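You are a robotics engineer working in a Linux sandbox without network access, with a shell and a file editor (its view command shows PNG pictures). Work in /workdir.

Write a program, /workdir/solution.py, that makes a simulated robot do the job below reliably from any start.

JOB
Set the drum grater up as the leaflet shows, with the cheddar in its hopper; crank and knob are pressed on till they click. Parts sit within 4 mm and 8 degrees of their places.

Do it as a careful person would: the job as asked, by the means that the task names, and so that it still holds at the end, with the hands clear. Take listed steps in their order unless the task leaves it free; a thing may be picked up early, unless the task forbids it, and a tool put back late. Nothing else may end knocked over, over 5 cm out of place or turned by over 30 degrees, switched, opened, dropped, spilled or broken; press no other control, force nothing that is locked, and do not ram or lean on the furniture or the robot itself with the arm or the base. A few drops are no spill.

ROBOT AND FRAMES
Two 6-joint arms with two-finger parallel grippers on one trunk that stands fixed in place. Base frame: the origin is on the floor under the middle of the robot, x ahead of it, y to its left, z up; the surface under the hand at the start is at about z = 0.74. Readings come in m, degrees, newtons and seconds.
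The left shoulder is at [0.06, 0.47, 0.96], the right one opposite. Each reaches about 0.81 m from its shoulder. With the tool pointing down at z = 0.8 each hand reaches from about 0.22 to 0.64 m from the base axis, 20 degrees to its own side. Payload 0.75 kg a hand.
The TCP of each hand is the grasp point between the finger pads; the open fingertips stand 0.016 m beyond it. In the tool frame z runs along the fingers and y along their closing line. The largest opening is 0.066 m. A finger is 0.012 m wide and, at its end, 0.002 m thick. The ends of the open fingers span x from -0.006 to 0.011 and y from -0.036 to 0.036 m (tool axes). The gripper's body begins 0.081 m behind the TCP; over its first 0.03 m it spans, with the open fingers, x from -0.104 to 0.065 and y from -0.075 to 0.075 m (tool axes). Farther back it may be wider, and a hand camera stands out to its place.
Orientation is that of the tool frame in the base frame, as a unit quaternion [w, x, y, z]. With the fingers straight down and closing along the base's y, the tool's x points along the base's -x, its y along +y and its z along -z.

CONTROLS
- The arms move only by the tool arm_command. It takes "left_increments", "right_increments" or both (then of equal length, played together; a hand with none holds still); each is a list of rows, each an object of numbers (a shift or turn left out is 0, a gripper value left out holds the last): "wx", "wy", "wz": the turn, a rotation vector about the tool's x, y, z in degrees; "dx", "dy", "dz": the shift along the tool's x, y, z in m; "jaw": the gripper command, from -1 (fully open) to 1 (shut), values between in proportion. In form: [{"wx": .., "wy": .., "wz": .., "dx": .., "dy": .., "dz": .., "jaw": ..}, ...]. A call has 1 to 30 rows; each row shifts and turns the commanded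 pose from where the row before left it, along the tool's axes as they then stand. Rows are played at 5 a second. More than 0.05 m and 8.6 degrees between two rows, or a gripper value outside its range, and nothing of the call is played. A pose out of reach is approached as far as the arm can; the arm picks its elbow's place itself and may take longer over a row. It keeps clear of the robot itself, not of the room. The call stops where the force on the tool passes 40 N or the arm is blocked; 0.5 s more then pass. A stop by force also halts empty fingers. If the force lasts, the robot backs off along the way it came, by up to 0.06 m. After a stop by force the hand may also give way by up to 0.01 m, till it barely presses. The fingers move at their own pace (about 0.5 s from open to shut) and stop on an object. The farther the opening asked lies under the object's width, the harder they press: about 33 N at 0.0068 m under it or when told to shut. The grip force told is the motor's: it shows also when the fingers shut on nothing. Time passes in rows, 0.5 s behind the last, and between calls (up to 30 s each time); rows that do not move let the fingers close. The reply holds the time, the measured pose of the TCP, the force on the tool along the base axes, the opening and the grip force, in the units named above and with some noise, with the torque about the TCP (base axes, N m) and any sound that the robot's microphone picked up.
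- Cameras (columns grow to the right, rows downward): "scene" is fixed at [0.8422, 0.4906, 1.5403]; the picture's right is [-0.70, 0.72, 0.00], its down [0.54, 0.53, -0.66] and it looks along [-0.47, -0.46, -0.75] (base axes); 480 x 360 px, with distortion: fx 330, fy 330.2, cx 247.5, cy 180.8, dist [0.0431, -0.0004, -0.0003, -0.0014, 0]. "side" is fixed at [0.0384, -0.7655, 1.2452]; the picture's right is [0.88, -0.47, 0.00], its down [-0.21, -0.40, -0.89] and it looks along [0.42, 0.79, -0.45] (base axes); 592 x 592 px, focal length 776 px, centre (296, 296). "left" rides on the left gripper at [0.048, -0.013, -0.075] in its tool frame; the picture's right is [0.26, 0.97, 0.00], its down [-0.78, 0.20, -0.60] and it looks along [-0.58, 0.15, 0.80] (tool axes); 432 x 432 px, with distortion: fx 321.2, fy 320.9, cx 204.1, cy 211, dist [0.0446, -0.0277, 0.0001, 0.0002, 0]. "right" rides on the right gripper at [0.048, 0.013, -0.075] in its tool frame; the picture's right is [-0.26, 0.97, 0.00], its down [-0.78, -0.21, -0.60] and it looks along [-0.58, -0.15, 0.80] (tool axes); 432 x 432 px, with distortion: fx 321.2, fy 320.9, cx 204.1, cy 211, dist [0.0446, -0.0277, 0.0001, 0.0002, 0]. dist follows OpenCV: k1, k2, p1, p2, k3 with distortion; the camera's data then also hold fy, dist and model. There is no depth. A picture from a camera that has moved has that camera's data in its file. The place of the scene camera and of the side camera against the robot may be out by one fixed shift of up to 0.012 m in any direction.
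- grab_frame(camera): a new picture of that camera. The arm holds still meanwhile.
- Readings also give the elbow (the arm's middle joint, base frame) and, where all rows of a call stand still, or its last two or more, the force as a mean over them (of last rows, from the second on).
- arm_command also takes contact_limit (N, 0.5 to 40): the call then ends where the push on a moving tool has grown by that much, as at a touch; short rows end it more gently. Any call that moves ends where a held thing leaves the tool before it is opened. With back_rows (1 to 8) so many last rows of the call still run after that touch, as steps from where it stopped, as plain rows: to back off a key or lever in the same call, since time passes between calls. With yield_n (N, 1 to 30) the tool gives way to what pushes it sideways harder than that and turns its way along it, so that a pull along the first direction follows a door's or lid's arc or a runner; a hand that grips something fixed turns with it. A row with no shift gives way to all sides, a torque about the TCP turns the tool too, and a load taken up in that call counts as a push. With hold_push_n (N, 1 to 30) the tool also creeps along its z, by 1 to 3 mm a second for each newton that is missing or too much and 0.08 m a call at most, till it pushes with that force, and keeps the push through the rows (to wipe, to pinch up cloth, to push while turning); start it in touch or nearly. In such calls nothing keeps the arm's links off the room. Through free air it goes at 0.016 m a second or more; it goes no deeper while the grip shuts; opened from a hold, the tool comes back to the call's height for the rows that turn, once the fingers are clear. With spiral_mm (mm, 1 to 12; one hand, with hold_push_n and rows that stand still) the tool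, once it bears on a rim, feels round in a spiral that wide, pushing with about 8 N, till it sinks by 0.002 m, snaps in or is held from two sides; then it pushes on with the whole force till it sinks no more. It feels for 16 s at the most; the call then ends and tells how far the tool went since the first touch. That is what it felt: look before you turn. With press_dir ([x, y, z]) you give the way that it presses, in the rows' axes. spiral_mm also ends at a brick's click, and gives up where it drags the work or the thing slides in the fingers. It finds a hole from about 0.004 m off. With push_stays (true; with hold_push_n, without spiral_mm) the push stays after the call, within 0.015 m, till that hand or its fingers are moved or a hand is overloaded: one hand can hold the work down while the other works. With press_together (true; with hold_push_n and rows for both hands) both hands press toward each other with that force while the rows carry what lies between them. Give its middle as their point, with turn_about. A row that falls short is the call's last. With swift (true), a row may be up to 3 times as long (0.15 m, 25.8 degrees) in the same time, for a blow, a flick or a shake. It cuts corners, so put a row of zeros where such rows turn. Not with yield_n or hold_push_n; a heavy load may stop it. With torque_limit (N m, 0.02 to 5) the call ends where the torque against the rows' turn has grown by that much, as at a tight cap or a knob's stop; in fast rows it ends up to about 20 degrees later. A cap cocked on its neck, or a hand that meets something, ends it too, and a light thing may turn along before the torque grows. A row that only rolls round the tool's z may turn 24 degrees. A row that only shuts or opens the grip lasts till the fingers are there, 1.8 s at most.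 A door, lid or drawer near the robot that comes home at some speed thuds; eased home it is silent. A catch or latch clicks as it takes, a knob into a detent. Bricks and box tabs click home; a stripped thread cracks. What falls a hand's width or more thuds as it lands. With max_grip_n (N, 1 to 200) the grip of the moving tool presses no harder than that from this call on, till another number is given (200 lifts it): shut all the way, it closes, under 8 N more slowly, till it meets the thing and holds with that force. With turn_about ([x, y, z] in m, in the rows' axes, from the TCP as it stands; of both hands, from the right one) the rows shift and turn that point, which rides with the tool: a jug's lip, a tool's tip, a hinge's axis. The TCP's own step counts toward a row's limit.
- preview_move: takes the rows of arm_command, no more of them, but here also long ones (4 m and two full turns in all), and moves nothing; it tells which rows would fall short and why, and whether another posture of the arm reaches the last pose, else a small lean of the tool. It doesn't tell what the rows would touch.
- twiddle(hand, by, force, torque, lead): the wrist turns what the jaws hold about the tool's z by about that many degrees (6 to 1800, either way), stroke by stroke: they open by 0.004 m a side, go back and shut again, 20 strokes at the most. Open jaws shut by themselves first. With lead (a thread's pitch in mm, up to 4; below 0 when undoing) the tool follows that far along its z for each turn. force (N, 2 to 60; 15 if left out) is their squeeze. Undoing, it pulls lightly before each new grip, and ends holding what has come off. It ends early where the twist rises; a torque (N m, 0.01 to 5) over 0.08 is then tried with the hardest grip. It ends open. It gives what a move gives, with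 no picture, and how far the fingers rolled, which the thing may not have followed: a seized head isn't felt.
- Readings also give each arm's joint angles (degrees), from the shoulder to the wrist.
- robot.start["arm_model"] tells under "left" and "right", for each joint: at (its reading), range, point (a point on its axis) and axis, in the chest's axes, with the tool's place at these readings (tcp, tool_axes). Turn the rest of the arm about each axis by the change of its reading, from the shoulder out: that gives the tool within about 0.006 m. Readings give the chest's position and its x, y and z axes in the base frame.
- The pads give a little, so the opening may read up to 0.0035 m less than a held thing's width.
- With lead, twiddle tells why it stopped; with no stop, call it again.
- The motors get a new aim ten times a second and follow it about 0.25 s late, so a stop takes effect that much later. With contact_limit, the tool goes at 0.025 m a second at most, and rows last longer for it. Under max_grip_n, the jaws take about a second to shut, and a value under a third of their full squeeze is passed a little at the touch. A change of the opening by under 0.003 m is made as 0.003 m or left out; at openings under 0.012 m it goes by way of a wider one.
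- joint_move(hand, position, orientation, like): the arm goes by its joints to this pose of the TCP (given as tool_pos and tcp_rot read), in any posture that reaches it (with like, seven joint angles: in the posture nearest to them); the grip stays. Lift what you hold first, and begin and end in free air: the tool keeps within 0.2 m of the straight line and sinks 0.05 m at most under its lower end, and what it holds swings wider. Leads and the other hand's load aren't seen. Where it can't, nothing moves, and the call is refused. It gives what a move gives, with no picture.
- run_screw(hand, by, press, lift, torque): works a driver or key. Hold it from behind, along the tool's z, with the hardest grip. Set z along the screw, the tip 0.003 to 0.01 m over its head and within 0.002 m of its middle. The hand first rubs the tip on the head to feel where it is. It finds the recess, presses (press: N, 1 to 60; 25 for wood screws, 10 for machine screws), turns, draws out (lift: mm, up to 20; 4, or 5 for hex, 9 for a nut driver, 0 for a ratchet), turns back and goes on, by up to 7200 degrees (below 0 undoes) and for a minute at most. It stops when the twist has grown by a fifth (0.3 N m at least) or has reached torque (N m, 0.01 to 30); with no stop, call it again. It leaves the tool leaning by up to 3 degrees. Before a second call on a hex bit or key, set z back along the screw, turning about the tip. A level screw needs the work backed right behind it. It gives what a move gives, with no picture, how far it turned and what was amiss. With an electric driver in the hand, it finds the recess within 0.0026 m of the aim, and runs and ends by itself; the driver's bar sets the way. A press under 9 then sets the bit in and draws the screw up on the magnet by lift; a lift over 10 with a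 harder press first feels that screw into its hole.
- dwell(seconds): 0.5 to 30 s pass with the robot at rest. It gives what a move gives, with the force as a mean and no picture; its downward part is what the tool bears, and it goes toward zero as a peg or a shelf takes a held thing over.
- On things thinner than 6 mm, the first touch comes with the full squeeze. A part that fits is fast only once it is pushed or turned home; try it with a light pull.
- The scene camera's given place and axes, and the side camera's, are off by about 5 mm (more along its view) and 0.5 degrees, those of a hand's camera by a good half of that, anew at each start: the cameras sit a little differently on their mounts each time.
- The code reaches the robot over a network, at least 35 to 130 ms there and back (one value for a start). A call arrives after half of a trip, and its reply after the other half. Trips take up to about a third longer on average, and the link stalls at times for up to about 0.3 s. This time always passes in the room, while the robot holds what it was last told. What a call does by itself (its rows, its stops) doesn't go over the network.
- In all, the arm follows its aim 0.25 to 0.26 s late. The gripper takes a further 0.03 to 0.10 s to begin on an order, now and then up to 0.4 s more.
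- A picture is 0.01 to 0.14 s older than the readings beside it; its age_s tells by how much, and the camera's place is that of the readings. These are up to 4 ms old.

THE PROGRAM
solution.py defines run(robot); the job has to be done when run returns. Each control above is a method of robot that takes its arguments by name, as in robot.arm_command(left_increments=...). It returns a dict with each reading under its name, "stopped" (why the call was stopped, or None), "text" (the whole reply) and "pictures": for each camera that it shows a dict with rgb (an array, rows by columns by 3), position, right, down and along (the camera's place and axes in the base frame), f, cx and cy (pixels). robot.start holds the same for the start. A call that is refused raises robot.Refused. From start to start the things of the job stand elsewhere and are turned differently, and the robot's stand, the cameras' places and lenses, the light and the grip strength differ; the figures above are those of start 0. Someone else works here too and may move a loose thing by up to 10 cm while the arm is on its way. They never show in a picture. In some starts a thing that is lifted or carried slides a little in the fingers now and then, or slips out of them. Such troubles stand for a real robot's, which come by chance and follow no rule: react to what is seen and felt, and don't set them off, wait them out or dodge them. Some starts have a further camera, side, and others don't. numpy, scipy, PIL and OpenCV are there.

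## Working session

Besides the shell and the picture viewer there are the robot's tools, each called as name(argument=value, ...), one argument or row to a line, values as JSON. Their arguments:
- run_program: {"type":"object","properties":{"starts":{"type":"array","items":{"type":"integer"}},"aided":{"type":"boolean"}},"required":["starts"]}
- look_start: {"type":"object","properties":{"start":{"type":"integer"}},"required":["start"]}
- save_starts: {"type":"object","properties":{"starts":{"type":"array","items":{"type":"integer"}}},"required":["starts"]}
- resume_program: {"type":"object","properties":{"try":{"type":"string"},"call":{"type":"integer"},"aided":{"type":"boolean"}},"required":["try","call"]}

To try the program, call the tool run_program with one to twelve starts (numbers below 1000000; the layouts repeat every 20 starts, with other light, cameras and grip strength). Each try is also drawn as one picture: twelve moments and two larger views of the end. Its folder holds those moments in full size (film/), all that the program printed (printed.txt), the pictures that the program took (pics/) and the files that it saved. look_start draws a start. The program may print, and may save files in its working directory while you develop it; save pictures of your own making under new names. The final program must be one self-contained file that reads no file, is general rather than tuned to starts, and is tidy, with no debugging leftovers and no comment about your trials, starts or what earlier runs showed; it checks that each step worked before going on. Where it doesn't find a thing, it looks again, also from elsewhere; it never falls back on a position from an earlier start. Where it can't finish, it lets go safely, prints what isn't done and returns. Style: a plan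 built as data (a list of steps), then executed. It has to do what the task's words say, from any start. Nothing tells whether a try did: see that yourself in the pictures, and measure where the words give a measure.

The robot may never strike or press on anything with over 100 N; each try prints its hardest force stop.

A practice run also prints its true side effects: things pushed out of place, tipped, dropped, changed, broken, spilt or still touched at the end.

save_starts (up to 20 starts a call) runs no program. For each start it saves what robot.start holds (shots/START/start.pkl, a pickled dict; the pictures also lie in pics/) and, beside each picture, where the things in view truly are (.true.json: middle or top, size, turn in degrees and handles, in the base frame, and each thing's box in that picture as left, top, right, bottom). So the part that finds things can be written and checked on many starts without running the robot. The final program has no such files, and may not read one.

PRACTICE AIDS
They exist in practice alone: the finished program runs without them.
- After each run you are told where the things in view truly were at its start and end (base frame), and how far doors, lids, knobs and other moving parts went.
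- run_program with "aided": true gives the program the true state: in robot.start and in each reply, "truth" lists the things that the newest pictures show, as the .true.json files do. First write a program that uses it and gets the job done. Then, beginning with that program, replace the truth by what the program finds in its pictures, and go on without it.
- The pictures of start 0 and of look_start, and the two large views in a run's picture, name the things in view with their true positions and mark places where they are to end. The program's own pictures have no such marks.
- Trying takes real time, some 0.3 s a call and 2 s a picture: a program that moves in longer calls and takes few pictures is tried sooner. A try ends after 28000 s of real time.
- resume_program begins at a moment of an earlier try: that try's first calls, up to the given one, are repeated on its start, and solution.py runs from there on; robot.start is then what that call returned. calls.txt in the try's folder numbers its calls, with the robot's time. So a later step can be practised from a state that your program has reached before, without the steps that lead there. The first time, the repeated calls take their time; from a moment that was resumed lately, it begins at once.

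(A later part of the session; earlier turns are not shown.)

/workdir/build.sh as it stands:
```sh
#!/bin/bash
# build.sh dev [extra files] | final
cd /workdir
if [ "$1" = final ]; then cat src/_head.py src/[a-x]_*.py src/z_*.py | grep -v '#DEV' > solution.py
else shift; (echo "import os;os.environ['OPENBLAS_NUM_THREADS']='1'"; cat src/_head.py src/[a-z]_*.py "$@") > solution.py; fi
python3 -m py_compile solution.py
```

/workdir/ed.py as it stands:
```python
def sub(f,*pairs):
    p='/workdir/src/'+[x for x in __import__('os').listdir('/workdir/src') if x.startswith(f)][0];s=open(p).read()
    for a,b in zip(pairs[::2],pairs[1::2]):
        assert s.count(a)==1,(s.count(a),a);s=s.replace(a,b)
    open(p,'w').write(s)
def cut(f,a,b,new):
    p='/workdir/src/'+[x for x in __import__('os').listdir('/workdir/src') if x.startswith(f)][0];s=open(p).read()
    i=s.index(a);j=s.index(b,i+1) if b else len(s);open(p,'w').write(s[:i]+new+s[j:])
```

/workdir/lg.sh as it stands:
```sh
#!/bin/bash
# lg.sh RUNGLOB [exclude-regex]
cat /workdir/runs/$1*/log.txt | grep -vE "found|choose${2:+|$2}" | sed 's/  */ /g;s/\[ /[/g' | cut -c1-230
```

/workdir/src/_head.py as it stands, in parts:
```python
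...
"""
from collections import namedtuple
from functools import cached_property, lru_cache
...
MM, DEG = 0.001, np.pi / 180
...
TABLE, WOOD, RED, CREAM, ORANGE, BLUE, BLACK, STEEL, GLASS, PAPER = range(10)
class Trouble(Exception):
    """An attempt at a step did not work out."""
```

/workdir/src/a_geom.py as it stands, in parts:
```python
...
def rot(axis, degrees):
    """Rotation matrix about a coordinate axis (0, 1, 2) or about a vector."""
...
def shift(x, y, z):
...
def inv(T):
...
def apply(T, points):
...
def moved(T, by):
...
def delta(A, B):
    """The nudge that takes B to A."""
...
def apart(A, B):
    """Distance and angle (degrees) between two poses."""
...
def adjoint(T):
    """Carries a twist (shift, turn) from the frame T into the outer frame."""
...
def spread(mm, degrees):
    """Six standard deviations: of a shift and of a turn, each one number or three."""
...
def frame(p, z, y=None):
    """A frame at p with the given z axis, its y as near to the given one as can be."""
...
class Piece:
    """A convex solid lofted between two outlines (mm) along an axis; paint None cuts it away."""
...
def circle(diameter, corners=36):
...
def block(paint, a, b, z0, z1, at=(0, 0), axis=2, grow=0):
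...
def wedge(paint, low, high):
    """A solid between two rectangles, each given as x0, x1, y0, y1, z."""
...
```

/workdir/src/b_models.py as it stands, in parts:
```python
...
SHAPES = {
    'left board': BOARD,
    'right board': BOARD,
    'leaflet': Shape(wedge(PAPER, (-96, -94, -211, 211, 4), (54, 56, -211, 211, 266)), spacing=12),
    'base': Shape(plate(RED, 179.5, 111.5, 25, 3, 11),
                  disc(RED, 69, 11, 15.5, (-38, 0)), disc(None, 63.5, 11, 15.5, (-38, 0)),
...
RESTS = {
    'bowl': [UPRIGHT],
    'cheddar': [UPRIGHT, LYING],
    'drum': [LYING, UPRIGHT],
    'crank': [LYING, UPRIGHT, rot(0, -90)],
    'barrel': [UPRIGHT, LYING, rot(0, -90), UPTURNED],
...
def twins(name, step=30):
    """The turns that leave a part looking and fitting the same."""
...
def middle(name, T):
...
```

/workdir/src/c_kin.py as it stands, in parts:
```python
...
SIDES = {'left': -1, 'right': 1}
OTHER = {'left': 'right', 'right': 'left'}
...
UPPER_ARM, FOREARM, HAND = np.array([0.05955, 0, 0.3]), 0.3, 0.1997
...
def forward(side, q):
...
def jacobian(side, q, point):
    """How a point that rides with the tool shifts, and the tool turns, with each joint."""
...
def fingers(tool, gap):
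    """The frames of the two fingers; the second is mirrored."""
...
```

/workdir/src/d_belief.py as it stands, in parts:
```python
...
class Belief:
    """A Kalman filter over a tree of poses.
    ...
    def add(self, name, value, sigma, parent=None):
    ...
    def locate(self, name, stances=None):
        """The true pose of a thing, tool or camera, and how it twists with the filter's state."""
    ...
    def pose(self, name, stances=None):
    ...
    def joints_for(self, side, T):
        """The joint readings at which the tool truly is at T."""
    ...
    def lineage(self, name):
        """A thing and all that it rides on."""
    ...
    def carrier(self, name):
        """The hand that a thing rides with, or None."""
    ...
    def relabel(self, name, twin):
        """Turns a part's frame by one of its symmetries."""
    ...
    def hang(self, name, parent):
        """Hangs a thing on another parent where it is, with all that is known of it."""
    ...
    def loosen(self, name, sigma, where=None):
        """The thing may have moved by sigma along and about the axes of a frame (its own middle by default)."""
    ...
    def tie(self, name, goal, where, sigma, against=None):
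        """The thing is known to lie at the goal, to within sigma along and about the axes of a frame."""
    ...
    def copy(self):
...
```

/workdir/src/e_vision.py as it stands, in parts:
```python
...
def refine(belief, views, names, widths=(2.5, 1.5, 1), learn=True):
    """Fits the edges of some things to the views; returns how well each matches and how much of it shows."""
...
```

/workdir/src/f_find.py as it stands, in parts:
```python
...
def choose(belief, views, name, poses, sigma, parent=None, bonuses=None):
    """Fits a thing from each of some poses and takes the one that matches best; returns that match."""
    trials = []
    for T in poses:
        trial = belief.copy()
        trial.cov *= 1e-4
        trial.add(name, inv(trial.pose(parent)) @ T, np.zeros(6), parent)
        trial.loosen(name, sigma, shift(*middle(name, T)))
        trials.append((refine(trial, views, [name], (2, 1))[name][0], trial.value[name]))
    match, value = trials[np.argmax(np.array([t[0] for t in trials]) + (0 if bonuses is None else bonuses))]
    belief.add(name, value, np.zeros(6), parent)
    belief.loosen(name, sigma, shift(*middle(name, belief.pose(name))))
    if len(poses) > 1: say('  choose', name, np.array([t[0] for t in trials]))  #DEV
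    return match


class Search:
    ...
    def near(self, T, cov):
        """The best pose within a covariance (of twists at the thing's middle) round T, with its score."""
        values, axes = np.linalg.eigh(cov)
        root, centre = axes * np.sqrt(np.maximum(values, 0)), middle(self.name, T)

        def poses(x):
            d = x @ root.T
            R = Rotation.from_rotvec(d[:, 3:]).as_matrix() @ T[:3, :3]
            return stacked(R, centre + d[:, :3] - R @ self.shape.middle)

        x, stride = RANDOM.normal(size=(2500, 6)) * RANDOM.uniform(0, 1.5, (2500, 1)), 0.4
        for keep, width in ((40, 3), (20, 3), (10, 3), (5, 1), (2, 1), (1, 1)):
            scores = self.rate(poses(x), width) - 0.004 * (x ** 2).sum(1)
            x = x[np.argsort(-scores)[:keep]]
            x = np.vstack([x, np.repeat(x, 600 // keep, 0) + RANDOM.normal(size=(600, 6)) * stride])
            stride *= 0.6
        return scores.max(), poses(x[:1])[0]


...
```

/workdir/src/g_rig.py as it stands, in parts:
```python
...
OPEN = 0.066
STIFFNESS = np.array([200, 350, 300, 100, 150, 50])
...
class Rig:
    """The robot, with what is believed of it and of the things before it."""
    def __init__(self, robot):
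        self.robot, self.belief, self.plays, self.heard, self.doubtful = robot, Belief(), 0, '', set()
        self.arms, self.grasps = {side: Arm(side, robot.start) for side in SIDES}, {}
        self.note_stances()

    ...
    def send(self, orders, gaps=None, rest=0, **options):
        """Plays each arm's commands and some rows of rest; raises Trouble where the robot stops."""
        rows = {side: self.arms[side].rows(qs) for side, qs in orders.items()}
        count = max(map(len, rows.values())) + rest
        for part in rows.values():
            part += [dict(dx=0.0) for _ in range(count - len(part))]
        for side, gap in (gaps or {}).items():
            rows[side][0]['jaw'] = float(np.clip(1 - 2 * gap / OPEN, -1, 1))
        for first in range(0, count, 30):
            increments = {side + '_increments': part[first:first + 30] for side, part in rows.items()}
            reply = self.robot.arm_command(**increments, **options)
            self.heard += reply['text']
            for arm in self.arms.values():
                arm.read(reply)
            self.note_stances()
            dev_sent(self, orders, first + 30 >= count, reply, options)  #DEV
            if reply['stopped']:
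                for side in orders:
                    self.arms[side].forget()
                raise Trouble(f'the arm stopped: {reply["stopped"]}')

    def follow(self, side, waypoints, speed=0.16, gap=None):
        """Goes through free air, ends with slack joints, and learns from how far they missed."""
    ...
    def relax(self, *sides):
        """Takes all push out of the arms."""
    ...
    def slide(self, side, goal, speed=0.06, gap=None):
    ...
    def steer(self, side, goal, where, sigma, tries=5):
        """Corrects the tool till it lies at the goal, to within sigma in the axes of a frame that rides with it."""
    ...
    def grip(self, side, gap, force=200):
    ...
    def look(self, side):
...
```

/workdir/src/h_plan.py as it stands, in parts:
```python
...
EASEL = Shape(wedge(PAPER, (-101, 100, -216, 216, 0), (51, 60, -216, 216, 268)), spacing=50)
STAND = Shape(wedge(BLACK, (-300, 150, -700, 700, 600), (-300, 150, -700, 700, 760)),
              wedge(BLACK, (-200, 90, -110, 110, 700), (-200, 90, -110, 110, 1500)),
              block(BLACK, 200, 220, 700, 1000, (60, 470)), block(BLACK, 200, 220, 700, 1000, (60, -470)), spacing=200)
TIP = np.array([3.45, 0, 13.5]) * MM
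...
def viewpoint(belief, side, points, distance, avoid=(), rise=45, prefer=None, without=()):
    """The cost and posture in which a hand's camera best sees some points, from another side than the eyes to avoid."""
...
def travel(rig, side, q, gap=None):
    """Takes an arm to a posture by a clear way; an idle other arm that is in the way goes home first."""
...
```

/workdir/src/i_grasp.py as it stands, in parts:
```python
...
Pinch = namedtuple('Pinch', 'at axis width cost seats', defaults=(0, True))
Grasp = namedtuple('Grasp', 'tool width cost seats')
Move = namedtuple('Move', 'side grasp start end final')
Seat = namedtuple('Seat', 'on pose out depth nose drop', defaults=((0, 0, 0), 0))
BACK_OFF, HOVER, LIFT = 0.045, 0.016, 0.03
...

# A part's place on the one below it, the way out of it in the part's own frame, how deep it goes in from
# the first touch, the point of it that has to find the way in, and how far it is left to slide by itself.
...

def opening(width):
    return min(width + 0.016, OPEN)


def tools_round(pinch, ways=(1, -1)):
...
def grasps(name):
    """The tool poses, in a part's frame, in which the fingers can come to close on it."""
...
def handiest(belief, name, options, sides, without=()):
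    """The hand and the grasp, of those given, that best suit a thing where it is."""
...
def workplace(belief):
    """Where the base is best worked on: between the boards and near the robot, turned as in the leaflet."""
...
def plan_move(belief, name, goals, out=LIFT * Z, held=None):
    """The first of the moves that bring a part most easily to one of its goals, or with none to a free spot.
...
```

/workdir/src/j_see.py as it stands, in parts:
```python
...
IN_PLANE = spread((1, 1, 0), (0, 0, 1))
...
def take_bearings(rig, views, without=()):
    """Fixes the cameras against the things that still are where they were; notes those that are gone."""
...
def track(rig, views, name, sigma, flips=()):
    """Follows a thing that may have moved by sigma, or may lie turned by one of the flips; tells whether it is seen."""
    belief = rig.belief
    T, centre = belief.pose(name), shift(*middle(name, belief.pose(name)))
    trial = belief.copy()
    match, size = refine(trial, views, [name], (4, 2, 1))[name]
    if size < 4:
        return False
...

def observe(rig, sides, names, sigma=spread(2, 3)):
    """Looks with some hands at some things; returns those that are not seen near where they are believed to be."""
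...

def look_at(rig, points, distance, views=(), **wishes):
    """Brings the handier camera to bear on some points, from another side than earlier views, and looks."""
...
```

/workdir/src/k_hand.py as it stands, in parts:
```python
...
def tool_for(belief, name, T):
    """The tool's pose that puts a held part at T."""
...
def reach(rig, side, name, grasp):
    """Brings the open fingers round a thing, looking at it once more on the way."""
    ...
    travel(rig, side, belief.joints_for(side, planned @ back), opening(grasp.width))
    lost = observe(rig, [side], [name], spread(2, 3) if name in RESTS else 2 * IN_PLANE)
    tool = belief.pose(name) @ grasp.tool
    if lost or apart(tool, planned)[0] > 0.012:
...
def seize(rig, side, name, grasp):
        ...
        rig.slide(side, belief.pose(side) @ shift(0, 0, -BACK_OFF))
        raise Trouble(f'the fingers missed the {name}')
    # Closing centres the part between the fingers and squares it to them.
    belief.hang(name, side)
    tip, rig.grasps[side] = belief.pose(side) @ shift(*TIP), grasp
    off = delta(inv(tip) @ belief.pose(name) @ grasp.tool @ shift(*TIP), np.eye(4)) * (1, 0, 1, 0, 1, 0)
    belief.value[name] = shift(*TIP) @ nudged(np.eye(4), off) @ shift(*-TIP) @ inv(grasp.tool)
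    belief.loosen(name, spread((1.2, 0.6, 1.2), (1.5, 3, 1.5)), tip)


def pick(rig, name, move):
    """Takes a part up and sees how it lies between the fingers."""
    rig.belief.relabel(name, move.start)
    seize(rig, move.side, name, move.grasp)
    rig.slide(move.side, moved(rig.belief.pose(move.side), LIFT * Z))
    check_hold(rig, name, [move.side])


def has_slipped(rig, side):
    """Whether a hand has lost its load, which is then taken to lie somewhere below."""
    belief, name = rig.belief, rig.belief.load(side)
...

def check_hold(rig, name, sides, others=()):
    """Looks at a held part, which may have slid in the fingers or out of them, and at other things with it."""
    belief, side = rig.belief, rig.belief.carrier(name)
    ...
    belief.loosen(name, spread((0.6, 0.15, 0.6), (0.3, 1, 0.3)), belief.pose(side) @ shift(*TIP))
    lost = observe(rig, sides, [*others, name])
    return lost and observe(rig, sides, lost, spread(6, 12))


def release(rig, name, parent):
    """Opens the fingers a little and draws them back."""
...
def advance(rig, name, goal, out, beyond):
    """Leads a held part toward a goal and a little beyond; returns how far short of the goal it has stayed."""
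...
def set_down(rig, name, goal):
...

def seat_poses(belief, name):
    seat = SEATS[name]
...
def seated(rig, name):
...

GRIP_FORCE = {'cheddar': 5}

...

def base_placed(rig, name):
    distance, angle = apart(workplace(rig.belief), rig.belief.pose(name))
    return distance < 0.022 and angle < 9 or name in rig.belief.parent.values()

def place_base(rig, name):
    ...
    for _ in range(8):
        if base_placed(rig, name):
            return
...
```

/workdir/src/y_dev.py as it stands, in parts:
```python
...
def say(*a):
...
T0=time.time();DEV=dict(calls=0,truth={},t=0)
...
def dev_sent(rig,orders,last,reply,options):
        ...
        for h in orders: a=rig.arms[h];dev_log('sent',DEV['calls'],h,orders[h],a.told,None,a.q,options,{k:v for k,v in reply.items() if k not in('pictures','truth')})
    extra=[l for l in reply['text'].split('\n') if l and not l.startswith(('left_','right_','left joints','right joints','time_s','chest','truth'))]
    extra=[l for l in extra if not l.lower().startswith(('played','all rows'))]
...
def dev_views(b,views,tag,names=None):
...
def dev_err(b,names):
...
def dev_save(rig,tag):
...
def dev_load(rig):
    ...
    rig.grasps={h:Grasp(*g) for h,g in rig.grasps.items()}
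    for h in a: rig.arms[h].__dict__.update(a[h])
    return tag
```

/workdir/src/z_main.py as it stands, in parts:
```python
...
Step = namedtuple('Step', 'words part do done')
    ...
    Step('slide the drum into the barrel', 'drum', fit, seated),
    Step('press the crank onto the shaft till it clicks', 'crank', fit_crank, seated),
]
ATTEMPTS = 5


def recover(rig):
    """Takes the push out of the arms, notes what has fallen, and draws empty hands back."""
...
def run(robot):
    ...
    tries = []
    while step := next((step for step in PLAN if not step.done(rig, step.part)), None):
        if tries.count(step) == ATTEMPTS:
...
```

View /workdir/runs/018_start15/228_obs_drum_crank.jpg

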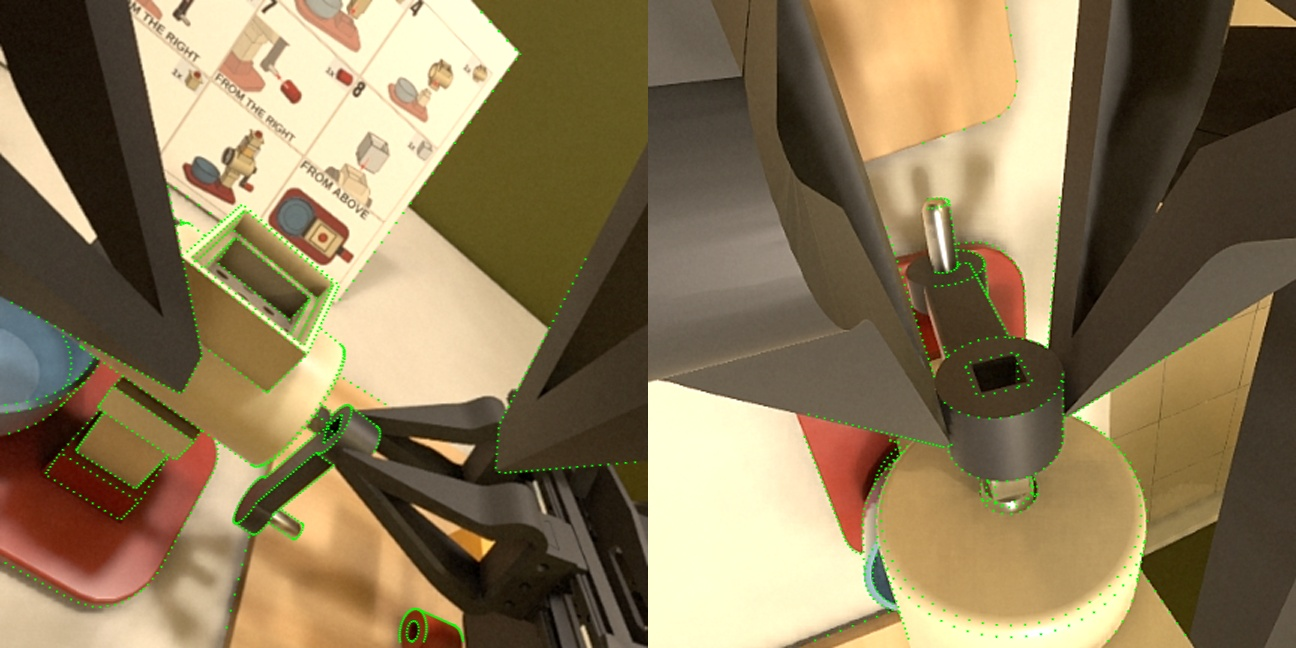

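```bash
cd /workdir
python3 - <<'E'
from ed import *
sub('f_',"trial.loosen(name, sigma, shift(*middle(name, T)))","trial.loosen(name, sigma)",
"belief.loosen(name, sigma, shift(*middle(name, belief.pose(name))))","belief.loosen(name, sigma)",
'''        root, centre = axes * np.sqrt(np.maximum(values, 0)), middle(self.name, T)
''','''        root, centre = adjoint(pose(T[:3, :3])) @ axes * np.sqrt(np.maximum(values, 0)), middle(self.name, T)
''')
sub('j_',"T, centre = belief.pose(name), shift(*middle(name, belief.pose(name)))","T, centre = belief.pose(name), belief.pose(name) @ shift(*SHAPES[name].middle)")
cut('i_',"# A part's place on","def opening(",'''# A part's place on the one below it, the way out of it in the part's own frame, how deep it goes in from the first
# touch, its play when seated, the point of it that has to find the way in, and what is left when the hand has led it in.
SEATS = {
    'bowl': Seat('base', shift(-0.038, 0, 0.012), Z, 0.004, spread((1.2, 1.2, 0.2), (0.2, 0.2, 30))),
    'post': Seat('base', shift(0.040, 0, 0.012), Z, 0.022, spread((1.2, 1.2, 0.2), (0.2, 0.2, 3))),
    'barrel': Seat('post', shift(0, 0, 0.062), Z, 0.016, spread((1, 1, 0.2), (0.2, 0.2, 3))),
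    'drum': Seat('barrel', pose(rot(1, 90), (-0.049, 0, 0.050)), -Z, 0.068, spread((0.3, 0.3, 1), (0.3, 0.3, 4)),
                 (0, 0, 0.082)),
    'crank': Seat('drum', shift(0.031, 0, 0.094), Z, 0.013, spread(0.3, 0.5), (-0.031, 0, 0), 0.002),
    'knob': Seat('crank', shift(0.031, 0, 0.010), Z, 0.020, spread(0.3, (0.5, 0.5, 30)), left=0.004),
    'hopper': Seat('barrel', shift(0, 0, 0.082), Z, 0.010, spread((0.6, 0.6, 0.2), (0.2, 0.2, 1.5))),
    'cheddar': Seat('hopper', shift(0, 0, -0.008), Z, 0.060, spread((1.2, 1.2, 0.5), 2), left=0.038),
    'pusher': Seat('hopper', shift(0, 0, 0.034), Z, 0.018, spread((0.7, 0.7, 0.5), 2)),
}
DRUM_SAG = 1.3 * MM


''')
sub('i_',"'on pose out depth nose drop'","'on pose out depth play nose left'")
cut('j_','def observe(','def look_at(','''def seated(belief, name):
    return name in SEATS and belief.parent.get(name) == SEATS[name].on


def shaken(belief, name, share=0.6):
    """A part of the grater and all below it may have shifted in their seats."""
    for part in belief.lineage(name):
        if part == 'base' or seated(belief, part):
            belief.loosen(part, share * (SEATS[part].play if part in SEATS else IN_PLANE))


def observe(rig, sides, names=(), sigma=spread(2, 3)):
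    """Looks with some hands at some things; returns those that are not seen near where they are believed to be."""
    views = [rig.look(side) for side in sides]
    riders = [name for name in rig.belief.things if set(rig.belief.lineage(name)) & set(names)]
    take_bearings(rig, views, riders)
    lost = [name for name in names if not track(rig, views, name, sigma)]
    dev_views(rig.belief, views, 'obs_' + '_'.join(names))  #DEV
    say(' observe', DEV['calls'], list(sides), 'lost', lost, dev_err(rig.belief, [SEATS[n].on for n in names if n in SEATS] + list(names)))  #DEV
    return lost


''')
sub('k_','''    lost = observe(rig, [side], [name], spread(2, 3) if name in RESTS else 2 * IN_PLANE)
''','''    lost = observe(rig, [side], [] if seated(belief, name) else [name], spread(2, 3) if name in RESTS else 2 * IN_PLANE)
''',
'''        raise Trouble(f'the fingers missed the {name}')
''','''        raise Trouble(f'the fingers missed the {name}')


def pick(rig, name, move):
    """Takes a part up and sees how it lies between the fingers."""
    belief, side, grasp = rig.belief, move.side, move.grasp
    belief.relabel(name, move.start)
    seize(rig, side, name, grasp)
''',
'''tip)


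def pick(rig, name, move):
    """Takes a part up and sees how it lies between the fingers."""
    rig.belief.relabel(name, move.start)
    seize(rig, move.side, name, move.grasp)
    rig.slide(move.side, moved(rig.belief.pose(move.side), LIFT * Z))
    check_hold(rig, name, [move.side])
''','''tip)
    rig.slide(side, moved(belief.pose(side), LIFT * Z))
    check_hold(rig, name, [side])
''',
'''def check_hold(rig, name, sides, others=()):
    """Looks at a held part, which may have slid in the fingers or out of them, and at other things with it."""''',
'''def check_hold(rig, name, sides):
    """Looks at a held part, which may have slid in the fingers or out of them; tells whether it is seen."""''',
'''    lost = observe(rig, sides, [*others, name])
    return lost and observe(rig, sides, lost, spread(6, 12))
''','''    return not observe(rig, sides, [name]) or not observe(rig, sides, [name], spread(6, 12))
''')
cut('k_','def seat_poses(','GRIP_FORCE = {','''def seat_pose(belief, name):
    return belief.pose(SEATS[name].on) @ SEATS[name].pose


def take(rig, name):
    """Gets a part into a hand so that it can go onto its seat, turning it on the table if need be; returns its place."""
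    belief, seat = rig.belief, SEATS[name]
    for _ in range(5):
        goal = seat_pose(belief, name) @ shift(*seat.out * seat.left)
        lift = goal[:3, :3] @ seat.out * (seat.depth - seat.left + HOVER)
        if not belief.carrier(name):
            locate(rig, name)
            pick(rig, name, plan_move(belief, name, [goal], lift))
        move = plan_move(belief, name, [goal], lift, rig.grasps[belief.carrier(name)])
        if move.final:
            return seat.pose @ inv(goal) @ move.end
        set_down(rig, name, move.end)
    raise Trouble(f'the {name} does not come to lie right')


def line_up(rig, name, place):
    """Holds a part just before its seat, watched by both cameras."""
    belief, seat, side = rig.belief, SEATS[name], rig.belief.carrier(name)

    def before(distance):
        return belief.pose(seat.on) @ place @ shift(*seat.out * (seat.depth + distance))

    travel(rig, side, belief.joints_for(side, tool_for(belief, name, before(HOVER))))
    points = apply(before(HOVER / 3), np.array(seat.nose) + np.c_[circle(0.02, 6), np.zeros(6)])
    _, q = viewpoint(belief, OTHER[side], points, 0.16, [belief.pose((side, 'mount'))[:3, 3]], rise=30, without=[name])
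    if q is not None:
        travel(rig, OTHER[side], q, OPEN)
    sides = [side] if q is None else list(SIDES)
    shaken(belief, seat.on)
    check_hold(rig, name, sides)
    rig.slide(side, tool_for(belief, name, before(5 * MM)), 0.04)
    check_hold(rig, name, sides)
    return sides


def given_way(rig, name, sides):
    """How far the cameras see a part of the loosely stacked grater pushed from where it stood."""
    trial, views = rig.belief.copy(), [rig.look(side) for side in sides]
    trial.loosen('post', spread(1, 4), trial.pose('post'))
    shaken(trial, name, 1)
    refine(trial, views, trial.lineage(name), (12, 8, 5, 3, 1.5))
    dev_views(trial, views, 'given')  #DEV
    say('   given way', delta(trial.pose(name), rig.belief.pose(name)) / spread(1, 1))  #DEV
    return apart(trial.pose(name), rig.belief.pose(name))[0]


def insert(rig, name, place, sides):
    """Tries a held part at its seat till it goes in, and leads it on as far as it goes freely."""
    belief, seat, side = rig.belief, SEATS[name], rig.belief.carrier(name)

    def short_of(left, beyond):
        goal = belief.pose(seat.on) @ place @ shift(*seat.out * left)
        advance(rig, name, goal, goal[:3, :3] @ seat.out, beyond)
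        short = (inv(belief.pose(seat.on) @ place) @ belief.pose(name))[:3, 3] @ seat.out - left
        return short + (max(given_way(rig, seat.on, sides) - 2 * MM, 0) if name == 'knob' else 0)

    for attempt in range(10):
        start = belief.pose(seat.on) @ place @ shift(*seat.out * (seat.depth + 4 * MM))
        if attempt:
            rig.slide(side, tool_for(belief, name, start), 0.04)
            shaken(belief, seat.on)
            check_hold(rig, name, sides)
            start = belief.pose(seat.on) @ place @ shift(*seat.out * (seat.depth + 4 * MM))
        rig.steer(side, tool_for(belief, name, start), start @ shift(*seat.nose), spread((0.8, 0.8, 2), 1.5))
        dip = min(seat.depth, 7 * MM)
        if short_of(seat.depth - dip, 2 * MM) < dip - 2.5 * MM:
            if any(short_of(seat.left, beyond) < 1.5 * MM for beyond in (2 * MM, 5 * MM, 9 * MM)):
                return
    raise Trouble(f'the {name} does not go in')


def misfit(belief, name):
    """How far, and by what angle, a part is off its seat."""
    centre = shift(*SHAPES[name].middle)
    return min((apart(belief.pose(name) @ twin @ centre, seat_pose(belief, name) @ centre) for twin in twins(name, 1)),
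               key=lambda pair: pair[1])


def confirm(rig, name, sides):
    """Sees that a part that was let go lies in its seat, and takes it as seated."""
    belief, seat = rig.belief, SEATS[name]
    shaken(belief, seat.on)
    lost = observe(rig, sides, [name])
    belief.relabel(name, min(twins(name, 1), key=lambda twin: apart(belief.value[name] @ twin, seat.pose)[1]))
    say('FIT', name, lost, np.array(misfit(belief, name)) * (1000, 1), delta(belief.value[name], seat.pose) / spread(1, 1))  #DEV
    rest = moved(seat_pose(belief, name), -Z * DRUM_SAG * (name == 'drum'))
    belief.tie(name, rest, rest @ shift(*SHAPES[name].middle), seat.play, seat.on)


def fit(rig, name):
    belief, seat = rig.belief, SEATS[name]
    place = take(rig, name)
    dev_save(rig, name)  #DEV
    sides = line_up(rig, name, place)
    insert(rig, name, place, sides)
    release(rig, name, seat.on)
    belief.value[name] = moved(belief.value[name], -seat.left * Z)
    confirm(rig, name, sides)


def press_together(rig, name):
    """Pushes a held part and its held seat toward each other, ever harder, till they click; each hand keeps its place."""
    belief, side = rig.belief, rig.belief.carrier(name)
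    out = belief.pose(name)[:3, :3] @ SEATS[name].out
    places = {hand: belief.pose(hand) @ shift(*TIP) for hand in SIDES}
    for _ in range(11):
        tips, orders = {hand: belief.pose(hand) @ shift(*TIP) for hand in SIDES}, {}
        misses = {hand: delta(places[hand], tips[hand]) for hand in SIDES}
        say('   press', _, *(m / spread(1, 1) for m in misses.values()), delta(inv(seat_pose(belief, name)) @ belief.pose(name), np.eye(4)) / spread(1, 1), *(a.force for a in rig.arms.values()))  #DEV
        if rig.clicked:
            break
        misses[side][:3] += out * (out @ (misses[OTHER[side]] - misses[side])[:3])
        for hand, arm in rig.arms.items():
            J = jacobian(hand, arm.q, tips[hand][:3, 3])
            step = 0.7 * np.linalg.solve(J, misses[hand]) + J[:3].T @ out * (-3 if hand == side else 3) / STIFFNESS
            orders[hand] = [arm.told + step / 2, arm.told + step]
        rig.send(orders)
    rig.relax(*SIDES)


def fit_crank(rig, name):
    """The other hand holds the drum by its flange while the crank is pressed on."""
    belief = rig.belief
    place = take(rig, name)
    dev_save(rig, name)  #DEV
    line_up(rig, name, place)
    options = [grasp._replace(tool=twin @ grasp.tool) for grasp in grasps('drum') for twin in twins('drum') if grasp.seats]
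    backer, grasp = handiest(belief, 'drum', options, [OTHER[belief.carrier(name)]])
    seize(rig, backer, 'drum', grasp)
    belief.hang('barrel', backer)
    belief.loosen('barrel', spread(1, 1.5))
    rig.clicked = False
    try:
        check_hold(rig, name, SIDES)
        insert(rig, name, place, SIDES)
        press_together(rig, name)
    finally:
        if rig.clicked:
            release(rig, name, 'drum')
            belief.add(name, place, spread(1, 2), 'drum')
        release(rig, 'barrel', 'post')
    if not rig.clicked:
        raise Trouble(f'the {name} has not clicked')
    confirm(rig, name, SIDES)


def fit_knob(rig, name):
    """The knob is slid onto its pin; then the fingers close over knob and crank, which loads nothing else."""
    belief = rig.belief
    if not seated(belief, name):
        place = take(rig, name)
        dev_save(rig, name)  #DEV
        sides = line_up(rig, name, place)
        insert(rig, name, place, sides)
        release(rig, name, 'crank')
        shaken(belief, 'crank', 1)
        observe(rig, sides, [name])
        say('KNOB', delta(belief.value[name], place) / spread(1, 1))  #DEV
        dev_save(rig, name)  #DEV
    width = belief.value[name][2, 3] + 0.033
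    options = [Grasp(tool, width, 0, True) for tool in tools_round(Pinch((31, 0, width / 2 / MM), Z, width / MM))]
    side, grasp = handiest(belief, 'crank', options, ['right'], [name])
    reach(rig, side, 'crank', grasp)
    rig.clicked = False
    rig.grip(side, 0)
    say('VISE', rig.clicked, rig.arms[side].gap, width)  #DEV
    given_way(rig, 'crank', SIDES)  #DEV
    rig.grip(side, opening(width))
    rig.slide(side, belief.pose(side) @ shift(0, 0, -BACK_OFF))
    belief.add(name, SEATS[name].pose, spread(1, 2), 'crank')
    confirm(rig, name, SIDES)


''')
sub('g_',"self.robot, self.belief, self.plays, self.heard, self.doubtful = robot, Belief(), 0, '', set()","self.robot, self.belief, self.plays, self.clicked, self.doubtful = robot, Belief(), 0, False, set()",
"            self.heard += reply['text']\n","            self.clicked |= bool(re.search('heard:.*(snap|click)', reply['text']))\n")
sub('_h',"from collections","import re\nfrom collections")
sub('k_',"def base_placed(rig, name):\n    distance, angle = apart(workplace(rig.belief), rig.belief.pose(name))\n    return distance < 0.022 and angle < 9 or name in rig.belief.parent.values()",
"def base_placed(belief, name):\n    distance, angle = apart(workplace(belief), belief.pose(name))\n    return distance < 0.022 and angle < 9 or name in belief.parent.values()","if base_placed(rig, name)","if base_placed(belief, name)")
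sub('z_',"step.done(rig,","step.done(rig.belief,","fit_crank, seated),\n","""fit_crank, seated),
    Step('press the knob onto the pin till it clicks', 'knob', fit_knob, seated),
    Step('set the hopper in the barrel', 'hopper', fit, seated),
    Step('put the cheddar into the hopper', 'cheddar', fit, seated),
    Step('set the pusher on the cheddar', 'pusher', fit, seated),
""","ATTEMPTS = 5","ATTEMPTS = 2")
sub('y_',"'time_s','chest','truth'","'time_s','chest','truth','stops so far'","    for h in a: rig.arms","    b_=rig.belief\n    if seated(b_,'drum') and not seated(b_,'crank'): r_=moved(seat_pose(b_,'drum'),-Z*DRUM_SAG);b_.loosen('drum',spread(1,1));b_.tie('drum',r_,r_@shift(0,0,.05),SEATS['drum'].play,'barrel')\n    for h in a: rig.arms")
E
./build.sh dev; echo /workdir/runs/018_start15/state_221.pk > resume.txt; sed -n 219,223p runs/018*/calls.txt
```

```text
219 472.7 s arm_command
220 475.0 s arm_command
221 475.2 s grab_frame
222 481.3 s arm_command
223 486.4 s arm_command
```

resume_program(
  try="018_start15",
  call=221,
  aided=true,
)

```text
start 15: the program ran to its end; ended at 582 s after 56 calls; force stops 0; side effects: grater knob is still touched; picture: runs/019_start15/film.png
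truly, at the start (base frame, m): grater base middle [0.492, 0.047, 0.757], turned -74.0 degrees; grater post middle [0.433, -0.193, 0.791], turned -165.0 degrees; grater barrel middle [0.38, 0.258, 0.798], turned 102.0 degrees; grating drum middle [0.394, 0.38, 0.779], turned 82.0 degrees; grater hopper middle [0.523, -0.297, 0.778], turned 165.0 degrees; cheddar block middle [0.428, -0.26, 0.773], turned -178.0 degrees; grater pusher middle [0.448, -0.321, 0.782], turned 93.0 degrees; small blue bowl middle [0.567, 0.441, 0.775], turned 171.0 degrees; grater crank middle [0.371, -0.145, 0.764], turned 5.0 degrees; grater knob middle [0.365, -0.227, 0.764], turned 5.0 degrees; prep board middle [0.432, -0.23, 0.746], turned -85.0 degrees; prep board middle [0.445, 0.325, 0.75], turned -98.0 degrees; grater leaflet middle [0.725, 0.108, 0.873], turned -87.0 degrees
truly, at the end (base frame, m): grater base middle [0.371, 0.03, 0.757], turned -94.0 degrees; grater post middle [0.368, -0.009, 0.791], turned -94.0 degrees; grater barrel middle [0.368, -0.013, 0.86], turned -94.0 degrees; grating drum middle [0.369, -0.012, 0.863], turned 176.0 degrees; grater hopper middle [0.523, -0.297, 0.778], turned 165.0 degrees; cheddar block middle [0.429, -0.26, 0.773], turned -178.0 degrees; grater pusher middle [0.448, -0.321, 0.782], turned 93.0 degrees; small blue bowl middle [0.374, 0.068, 0.775], turned 138.0 degrees; grater crank middle [0.363, -0.068, 0.832], turned 176.0 degrees; grater knob middle [0.331, -0.232, 0.784], turned -31.0 degrees; prep board middle [0.432, -0.23, 0.746], turned -85.0 degrees; prep board middle [0.445, 0.325, 0.75], turned -98.0 degrees
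Trouble: the arm is held up
Trouble: the arm is held up
```

```bash
cd /workdir && ./lg.sh 019 'bearings|track|steer'
```

```text
== state crank call 221 t 475.0 cpu 1 wall 71
plan crank [(0), (1)] right [(0.0), (2.06)] tool [-0.17 -0.3 -0.94] [0.07 0.94 -0.35] 0.0226
== state crank call 221 t 475.0 cpu 1 wall 71
 observe 225 ['left', 'right'] lost [] drum[0.5 0.7 0.1] tilt 90.0/90 crank[0.2 0.2 0.2] tilt 89.6/90
 observe 228 ['left', 'right'] lost [] drum[0.4 0.7 0.2] tilt 90.0/90 crank[-0.4 0.3 0.4] tilt 89.9/90
handiest drum ((1.1131423790341213), 'left') [-0.09 -0.98 -0.17]
 observe 231 ['left'] lost [] 
 gripped drum 0.0561 0.058
 observe 236 ['left', 'right'] lost [] drum[0.2 -0.3 0.7] tilt 90.7/90 crank[-0.6 0.3 0. ] tilt 90.0/90
 advance crank 0.002 [-0.51 0.5 -1.49 -0.35 -0.05 0.29] [-7.4 -7.4 5. ]
 advance crank 0.002 [0.02 0.65 -1.3 0.11 0.03 -0.1 ] [-8.3 -12.1 7.4]
 press 0 [0. 0. 0. 0. 0. 0.] [0. 0. 0. 0. 0. 0.] [0.51 -0.04 1.15 0.16 0.11 -0.11] [-1.2 2.6 0.1] [-8.3 -12.1 7.4]
 press 1 [-0.38 -0.28 -0.11 0.03 0.1 -0.03] [-0.67 -0.52 -0.02 0.01 0.08 0.01] [0.61 0.18 0.88 0.2 0.13 -0.14] [-0.7 5.4 1.3] [-10.5 -14.8 6.4]
 press 2 [-0.68 -0.57 -0.04 0.03 0.2 -0.04] [-0.91 -0.64 -0.19 -0.01 0.12 0.03] [0.37 0.07 1.05 0.22 0.14 -0.19] [2. 10.2 -0.5] [-4.1 -14. 5. ]
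 press 3 [-1.05 -0.6 -0.32 0.11 0.09 -0.22] [-1.32 -0.71 -0.33 -0.06 0.33 0.09] [0.64 0.02 0.91 0.46 0.31 0.11] [3.9 11.8 -1.4] [0.2 -13.8 6.5]
 press 4 [-0.91 -0.36 -0.34 0.13 0.07 -0.25] [-1.28 -0.63 -0.43 -0.21 0.42 0.12] [0.58 0.14 0.64 0.5 0.5 0.21] [6.1 12.3 -0.6] [-0.1 -14.1 6.2]
 press 5 [-0.12 -0.2 -0.15 0.05 -0.11 -0.12] [-0.39 -0.64 0.19 -0.13 -0.24 0.08] [0.92 -0.04 0.6 0.35 0.29 -0.26] [2.2 17. 0. ] [-5.7 -18.5 5. ]
 press 6 [1.27 0.08 -0.04 0. -0.22 0.17] [0.21 -0.94 0.37 -0.08 -0.12 -0.08] [0.88 1.25 0. -0.1 0.18 -0.02] [-7. 22.9 3.4] [-2.6 -18.8 3.8]
 press 7 [1.18 0.24 -0.17 -0. -0.12 0.25] [0.28 -0.95 0.41 -0.08 -0.14 -0.08] [1.03 1.13 -0.14 -0.17 0.17 -0.14] [-6.5 26.2 3.3] [-2.8 -23.7 3.7]
 !! 247 None heard: snap
 press 8 [1.19 0.45 -0.44 0.03 -0.12 0.25] [0.71 -1.56 0.32 -0.1 -0.14 -0.1 ] [1.3 0.65 -0.95 -0.2 0.22 -0.15] [-2.3 26.8 1.7] [-6.4 -23.4 4.6]
 observe 256 ['left', 'right'] lost [] drum[-0.9 -2. 0.7] tilt 90.7/90 crank[-0. 0.5 0.6] tilt 90.0/90
FIT crank [] [1.35 0.91] [-0.34 0.3 -1.21 -0.04 -0.68 0.6 ]
== state knob call 256 t 532.5 cpu 7 wall 135
 examine 260 knob True knob[-0.1 -0.7 -0.6] tilt 89.1/90
plan knob [(0), (1)] right [(1.71), (1.94)] tool [-0.1 -0.02 -0.99] [0.95 -0.08 -0.29] 0.024
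 observe 262 ['right'] lost [] crank[-0.1 0.2 0.8] tilt 90.1/90 knob[-0.2 0. -3. ] tilt 89.6/90
 gripped knob 0.0223 0.024
 observe 267 ['right'] lost [] crank[-0.1 0.2 0.8] tilt 90.1/90 knob[-0.5 -0.3 -0.7] tilt 89.0/90
plan knob [(0), (1)] right [(0.0), (1.9)] tool [-0.1 -0.02 -0.99] [0.95 -0.07 -0.3 ] 0.0223
== state knob call 267 t 559.0 cpu 11 wall 155
 !! 268 None right hand out of reach, approached as far as the arm can: row 18 (row 18: the arm would meet the robot's body; short by 0.003 m and 1.0 degrees)
 observe 271 ['left', 'right'] lost [] crank[0.4 0.8 0.8] tilt 90.2/90 knob[-0.2 -0.6 0.3] tilt 89.2/89
 !! 272 None right hand out of reach, approached as far as the arm can: row 3 (row 3: the arm would meet the robot's body; short by 0.003 m and 1.0 degrees)
TROUBLE 273 the arm is held up
== state knob call 274 t 577.7 cpu 15 wall 175
plan knob [(0), (1)] right [(0.0), (1.87)] tool [0.88 -0.27 -0.39] [0.95 -0.06 -0.31] 0.0223
== state knob call 274 t 577.7 cpu 15 wall 175
 !! 275 None right hand out of reach, approached as far as the arm can: row 3 (row 3: the arm would meet the robot's body; short by 0.007 m and 3.0 degrees)
TROUBLE 276 the arm is held up
== state end call 277 t 581.7 cpu 15 wall 178
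```

```bash
cd /workdir && cat fitdim.py; cat > ex/e2.py <<'E'
def run(robot):
    rig=Rig(robot);T0=forward('right',rig.arms['right'].q)
    rig.follow('left',[np.radians([-20,-25,105,0,85,0])])
    first=True
    for tz,ty in (((1,0,-.3),(0,1,0)),((1,0,-.3),(0,0,1)),((1,0,-.3),(0,0,-1)),((0,0,-1),(0,1,0)),((0,1,-.4),(-1,0,0))):
      print('tool',tz,ty)
      for z in (0.82,0.86,0.9,0.95,1.0,1.1):
        s=''
        for y in (-0.25,-0.2,-0.15,-0.1,-0.05,0,0.05):
            R=frame((0,0,0),tz,ty)[:3,:3];xs=0.29-0.01*np.arange(29)
            P=[T0]+[pose(R,np.array([x,y,z])+R[:,2]*HAND) for x in xs]
            rows=[dict(zip(('dx','dy','dz','wx','wy','wz'),(delta(inv(A)@B,np.eye(4))/spread(1000,1)).tolist())) for A,B in zip(P,P[1:])]
            t=robot.preview_move(right_increments=rows)['text']
            if first: print(t);first=False
            m=re.search(r'\(rows? (\d+)[^:]*: ([^;]*)',t)
            s+=f' {y}:'+(f'{xs[int(m.group(1))-1]:.2f}{"B" if "body" in m.group(2) else "?"}' if m else '-')
        print(z,s)
E
./build.sh dev ex/e2.py
```

```text
from dev import *
def edgepts(pieces,src):
    a=np.vstack([np.vstack([p.low,p.high,p.low]) for p in pieces]);b=np.vstack([np.vstack([np.roll(p.low,-1,0),np.roll(p.high,-1,0),p.high]) for p in pieces])
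    return a[src[0]]+(b-a)[src[0]]*src[1][:,None]
def fitdims(sets,MOD,D,rounds=3,sd=2,widths=(2.5,1.5)):
    keys=list(D);D0=dict(D);K=len(keys);mk=lambda n,D:eval(MOD[n],{**globals(),**D})
    for r in range(rounds):
        dE={}
        for n in MOD:
            S=SHAPES[n]=Shape(*mk(n,D),spacing=SHAPES[n].spacing/MM);dE[n]=np.array([(edgepts(mk(n,{**D,k:D[k]+.01}),S.src)-S.edge)/.01 for k in keys])
        HH=np.eye(K)/sd**2;bb=np.array([D0[k]-D[k] for k in keys])/sd**2;mt={}
        for b,V,names in sets():
            refine(b,V,names,widths,learn=False);N=len(b.cov);H=np.zeros((N+K,N+K));g=np.zeros(N+K)
            for v in V:
                for t in traces_in(b,v,names,1.2):
                    fit=t.strength*np.exp(-t.place**2/2/1.2**2);w=t.weight/(fit.sum(1)+.1)*0.3;J=np.c_[t.rows@t.chain,np.zeros((len(w),K))]
                    mt.setdefault(t.name,[]).append((fit.max(1)@t.weight,t.size))
                    if t.name in MOD:
                        R=(inv(b.pose(v.camera,v.stances))@b.pose(t.name,v.stances))[:3,:3];J[:,N:]=np.einsum('ni,kni->nk',t.rows[:,:3]@R,dE[t.name][:,t.index])
                    H+=J.T@(J*(w*fit.sum(1))[:,None]);g+=J.T@(w*(fit*t.place).sum(1))
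            G=H[N:,:N]@np.linalg.solve(np.eye(N)+b.cov@H[:N,:N],b.cov);HH+=H[N:,N:]-G@H[:N,N:];bb+=g[N:]-G@g[:N]
        x=np.linalg.solve(HH,bb)*1.4
        for k,d in zip(keys,x):D[k]+=d
        print(', '.join(f'{k}={D[k]:.1f}' for k in keys),{n:round(float(np.sum(a,0)[0]/np.sum(a,0)[1]),2) for n,a in mt.items() if n in MOD},flush=True)
    print('sd',np.sqrt(np.diag(np.linalg.inv(HH))))
if __name__=='__main__':
    def sets():
        for s in (0,2,3,4,6,9,13,14,17,19):
            _,V,TR=loadsv(s);b=pickle.load(open(f'sv/{s}/belief.pkl','rb'));b.cov=b.cov*20
            for n in b.things:
                if n not in SLABS: b.loosen(n,spread(1,1));ground(b,n)
            if 'leaflet' in TR: W=inv(align(b,TR));t=TR['leaflet'];b.add('leaflet',W@pose(rot(2,t['yaw']+90),(*t['centre'][:2],.74)),spread((1,1,.1),(.01,.01,.4)))
            yield b,V,b.things+list(SIDES)
    B='[plate(WOOD,oL,oL-40,12,o0,o1)]'
    fitdims(sets,{'left board':B,'right board':B,'leaflet':'[wedge(PAPER,(l0,l0+2,-lw,lw,lz),(l1,l1+2,-lw,lw,lt))]',
      'base':'[plate(RED,bL,bW,25,b0,b1),disc(RED,ro,b1,rh,(rx,0)),disc(None,ri,b1,rh,(rx,0)),block(RED,so,so,b1,sh,(sx,0)),block(None,si,si,b1,sh,(sx,0))]',
      'bowl':'[disc(BLUE,59,0,3.6),disc(BLUE,59,3.6,8.7,grow=16),disc(BLUE,75,8.7,17.4,grow=10),disc(BLUE,85,17.4,wh,grow=wo-85),disc(None,wf,wz,17.4,grow=78-wf),disc(None,78,17.4,wh,grow=wi-78)]'},
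      dict(oL=269,o0=.5,o1=11.5,l0=-96,l1=54,lw=210,lz=2,lt=264,bL=179.5,bW=111.5,b0=.5,b1=11.5,ro=69,ri=63.5,rh=16,rx=-38,so=40,si=30,sh=34,sx=40,wh=46,wo=92,wf=58,wz=6,wi=85.5),4)
```

run_program(
  starts=[15],
  aided=true,
)

```text
start 15: the program ran to its end; ended at 32 s after 211 calls; force stops 0; side effects: none; picture: runs/020_start15/film.png
truly, at the start (base frame, m): grater base middle [0.492, 0.047, 0.757], turned -74.0 degrees; grater post middle [0.433, -0.193, 0.791], turned -165.0 degrees; grater barrel middle [0.38, 0.258, 0.798], turned 102.0 degrees; grating drum middle [0.394, 0.38, 0.779], turned 82.0 degrees; grater hopper middle [0.523, -0.297, 0.778], turned 165.0 degrees; cheddar block middle [0.428, -0.26, 0.773], turned -178.0 degrees; grater pusher middle [0.448, -0.321, 0.782], turned 93.0 degrees; small blue bowl middle [0.567, 0.441, 0.775], turned 171.0 degrees; grater crank middle [0.371, -0.145, 0.764], turned 5.0 degrees; grater knob middle [0.365, -0.227, 0.764], turned 5.0 degrees; prep board middle [0.432, -0.23, 0.746], turned -85.0 degrees; prep board middle [0.445, 0.325, 0.75], turned -98.0 degrees; grater leaflet middle [0.725, 0.108, 0.873], turned -87.0 degrees
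truly, at the end (base frame, m): grater base middle [0.492, 0.047, 0.757], turned -74.0 degrees; grater post middle [0.433, -0.193, 0.791], turned -165.0 degrees; grater barrel middle [0.38, 0.258, 0.798], turned 102.0 degrees; grating drum middle [0.394, 0.38, 0.779], turned 82.0 degrees; grater hopper middle [0.523, -0.297, 0.778], turned 165.0 degrees; cheddar block middle [0.428, -0.26, 0.773], turned -178.0 degrees; grater pusher middle [0.448, -0.321, 0.782], turned 93.0 degrees; small blue bowl middle [0.567, 0.441, 0.775], turned 171.0 degrees; grater crank middle [0.371, -0.145, 0.764], turned 5.0 degrees; grater knob middle [0.365, -0.227, 0.764], turned 5.0 degrees; prep board middle [0.432, -0.23, 0.746], turned -85.0 degrees
 its end (1 is at the shoulder); short by 0.011 m and 0.0 degrees; no clear posture reaches the last pose from here)
0.82  -0.25:0.23? -0.2:0.19B -0.15:0.19B -0.1:0.19B -0.05:0.19B 0:0.19B 0.05:0.29?
0.86  -0.25:0.17? -0.2:0.16B -0.15:0.16B -0.1:0.16B -0.05:0.17B 0:0.17B 0.05:0.17B
0.9  -0.25:0.08B -0.2:0.08B -0.15:0.08B -0.1:0.08B -0.05:0.08B 0:0.08B 0.05:0.08B
0.95  -0.25:- -0.2:- -0.15:- -0.1:- -0.05:- 0:- 0.05:-
1.0  -0.25:- -0.2:- -0.15:- -0.1:- -0.05:- 0:- 0.05:-
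1.1  -0.25:- -0.2:- -0.15:- -0.1:- -0.05:- 0:- 0.05:-
tool (1, 0, -0.3) (0, 0, 1)
0.82  -0.25:0.29? -0.2:0.29? -0.15:0.29? -0.1:0.29? -0.05:0.29? 0:0.29? 0.05:0.29?
0.86  -0.25:0.29? -0.2:0.29? -0.15:0.29? -0.1:0.29? -0.05:0.29? 0:0.29? 0.05:0.29?
0.9  -0.25:0.29? -0.2:0.29? -0.15:0.29? -0.1:0.29? -0.05:0.29? 0:0.29? 0.05:0.29?
0.95  -0.25:0.29? -0.2:0.29? -0.15:0.29? -0.1:0.29? -0.05:0.29? 0:0.29? 0.05:0.29?
1.0  -0.25:0.29? -0.2:0.29? -0.15:0.29? -0.1:0.29? -0.05:0.29? 0:0.29? 0.05:0.29?
1.1  -0.25:0.29? -0.2:0.29? -0.15:0.29? -0.1:0.29? -0.05:0.29? 0:0.29? 0.05:0.26?
tool (1, 0, -0.3) (0, 0, -1)
0.82  -0.25:0.19B -0.2:0.19B -0.15:0.19B -0.1:0.19B -0.05:0.19B 0:0.19B 0.05:0.29?
0.86  -0.25:0.15B -0.2:0.16B -0.15:0.16B -0.1:0.16B -0.05:0.17B 0:0.17B 0.05:0.17B
0.9  -0.25:0.09B -0.2:0.09B -0.15:0.09B -0.1:0.09B -0.05:0.09B 0:0.09B 0.05:0.09B
0.95  -0.25:- -0.2:- -0.15:- -0.1:- -0.05:- 0:- 0.05:-
1.0  -0.25:- -0.2:- -0.15:- -0.1:- -0.05:- 0:- 0.05:-
1.1  -0.25:- -0.2:- -0.15:- -0.1:- -0.05:- 0:- 0.05:-
tool (0, 0, -1) (0, 1, 0)
0.82  -0.25:0.20B -0.2:0.20B -0.15:0.20B -0.1:0.20B -0.05:0.20B 0:0.20B 0.05:0.29?
0.86  -0.25:0.20B -0.2:0.20B -0.15:0.20B -0.1:0.20B -0.05:0.20B 0:0.20B 0.05:0.29?
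0.9  -0.25:0.23B -0.2:0.23B -0.15:0.23B -0.1:0.23B -0.05:0.23B 0:0.23B 0.05:0.23B
0.95  -0.25:0.23B -0.2:0.23B -0.15:0.23B -0.1:0.23B -0.05:0.23B 0:0.23B 0.05:0.23B
1.0  -0.25:0.19B -0.2:0.19B -0.15:0.19B -0.1:0.18B -0.05:0.18B 0:0.18B 0.05:0.18B
1.1  -0.25:- -0.2:- -0.15:- -0.1:- -0.05:- 0:- 0.05:-
tool (0, 1, -0.4) (-1, 0, 0)
0.82  -0.25:0.24? -0.2:0.24B -0.15:0.24B -0.1:0.24B -0.05:0.24B 0:0.24B 0.05:0.29?
0.86  -0.25:0.24B -0.2:0.24B -0.15:0.24B -0.1:0.24B -0.05:0.24B 0:0.24B 0.05:0.24B
0.9  -0.25:0.23B -0.2:0.23B -0.15:0.23B -0.1:0.23B -0.05:0.23B 0:0.23B 0.05:0.23B
0.95  -0.25:0.09? -0.2:0.08? -0.15:0.07? -0.1:0.05? -0.05:0.05? 0:0.05? 0.05:0.04?
1.0  -0.25:0.07? -0.2:0.05? -0.15:0.05? -0.1:0.05? -0.05:0.05? 0:0.04? 0.05:0.04?
1.1  -0.25:0.05? -0.2:0.05? -0.15:0.05? -0.1:0.05? -0.05:0.04? 0:- 0.05:-
```

```bash
cd /workdir
python3 - <<'E'
from ed import *
sub('h_',"wedge(BLACK, (-300, 150, -700, 700, 600), (-300, 150, -700, 700, 760)),\n              wedge(BLACK, (-200, 90, -110, 110, 700), (-200, 90, -110, 110, 1500)),","Piece(BLACK, circle(284, 16), circle(284, 16), -600, 600, (750, 40), 1), block(BLACK, 290, 220, 700, 1500, (-55, 0)),")
sub('g_','''            if reply['stopped']:
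''','''            if reply['stopped'] or 'out of reach' in reply['text']:
''','''{reply["stopped"]}''','''{reply["stopped"] or "out of reach"}''')
E
./build.sh dev; echo /workdir/runs/019_start15/state_256.pk > resume.txt
```

```text
(no output)
```

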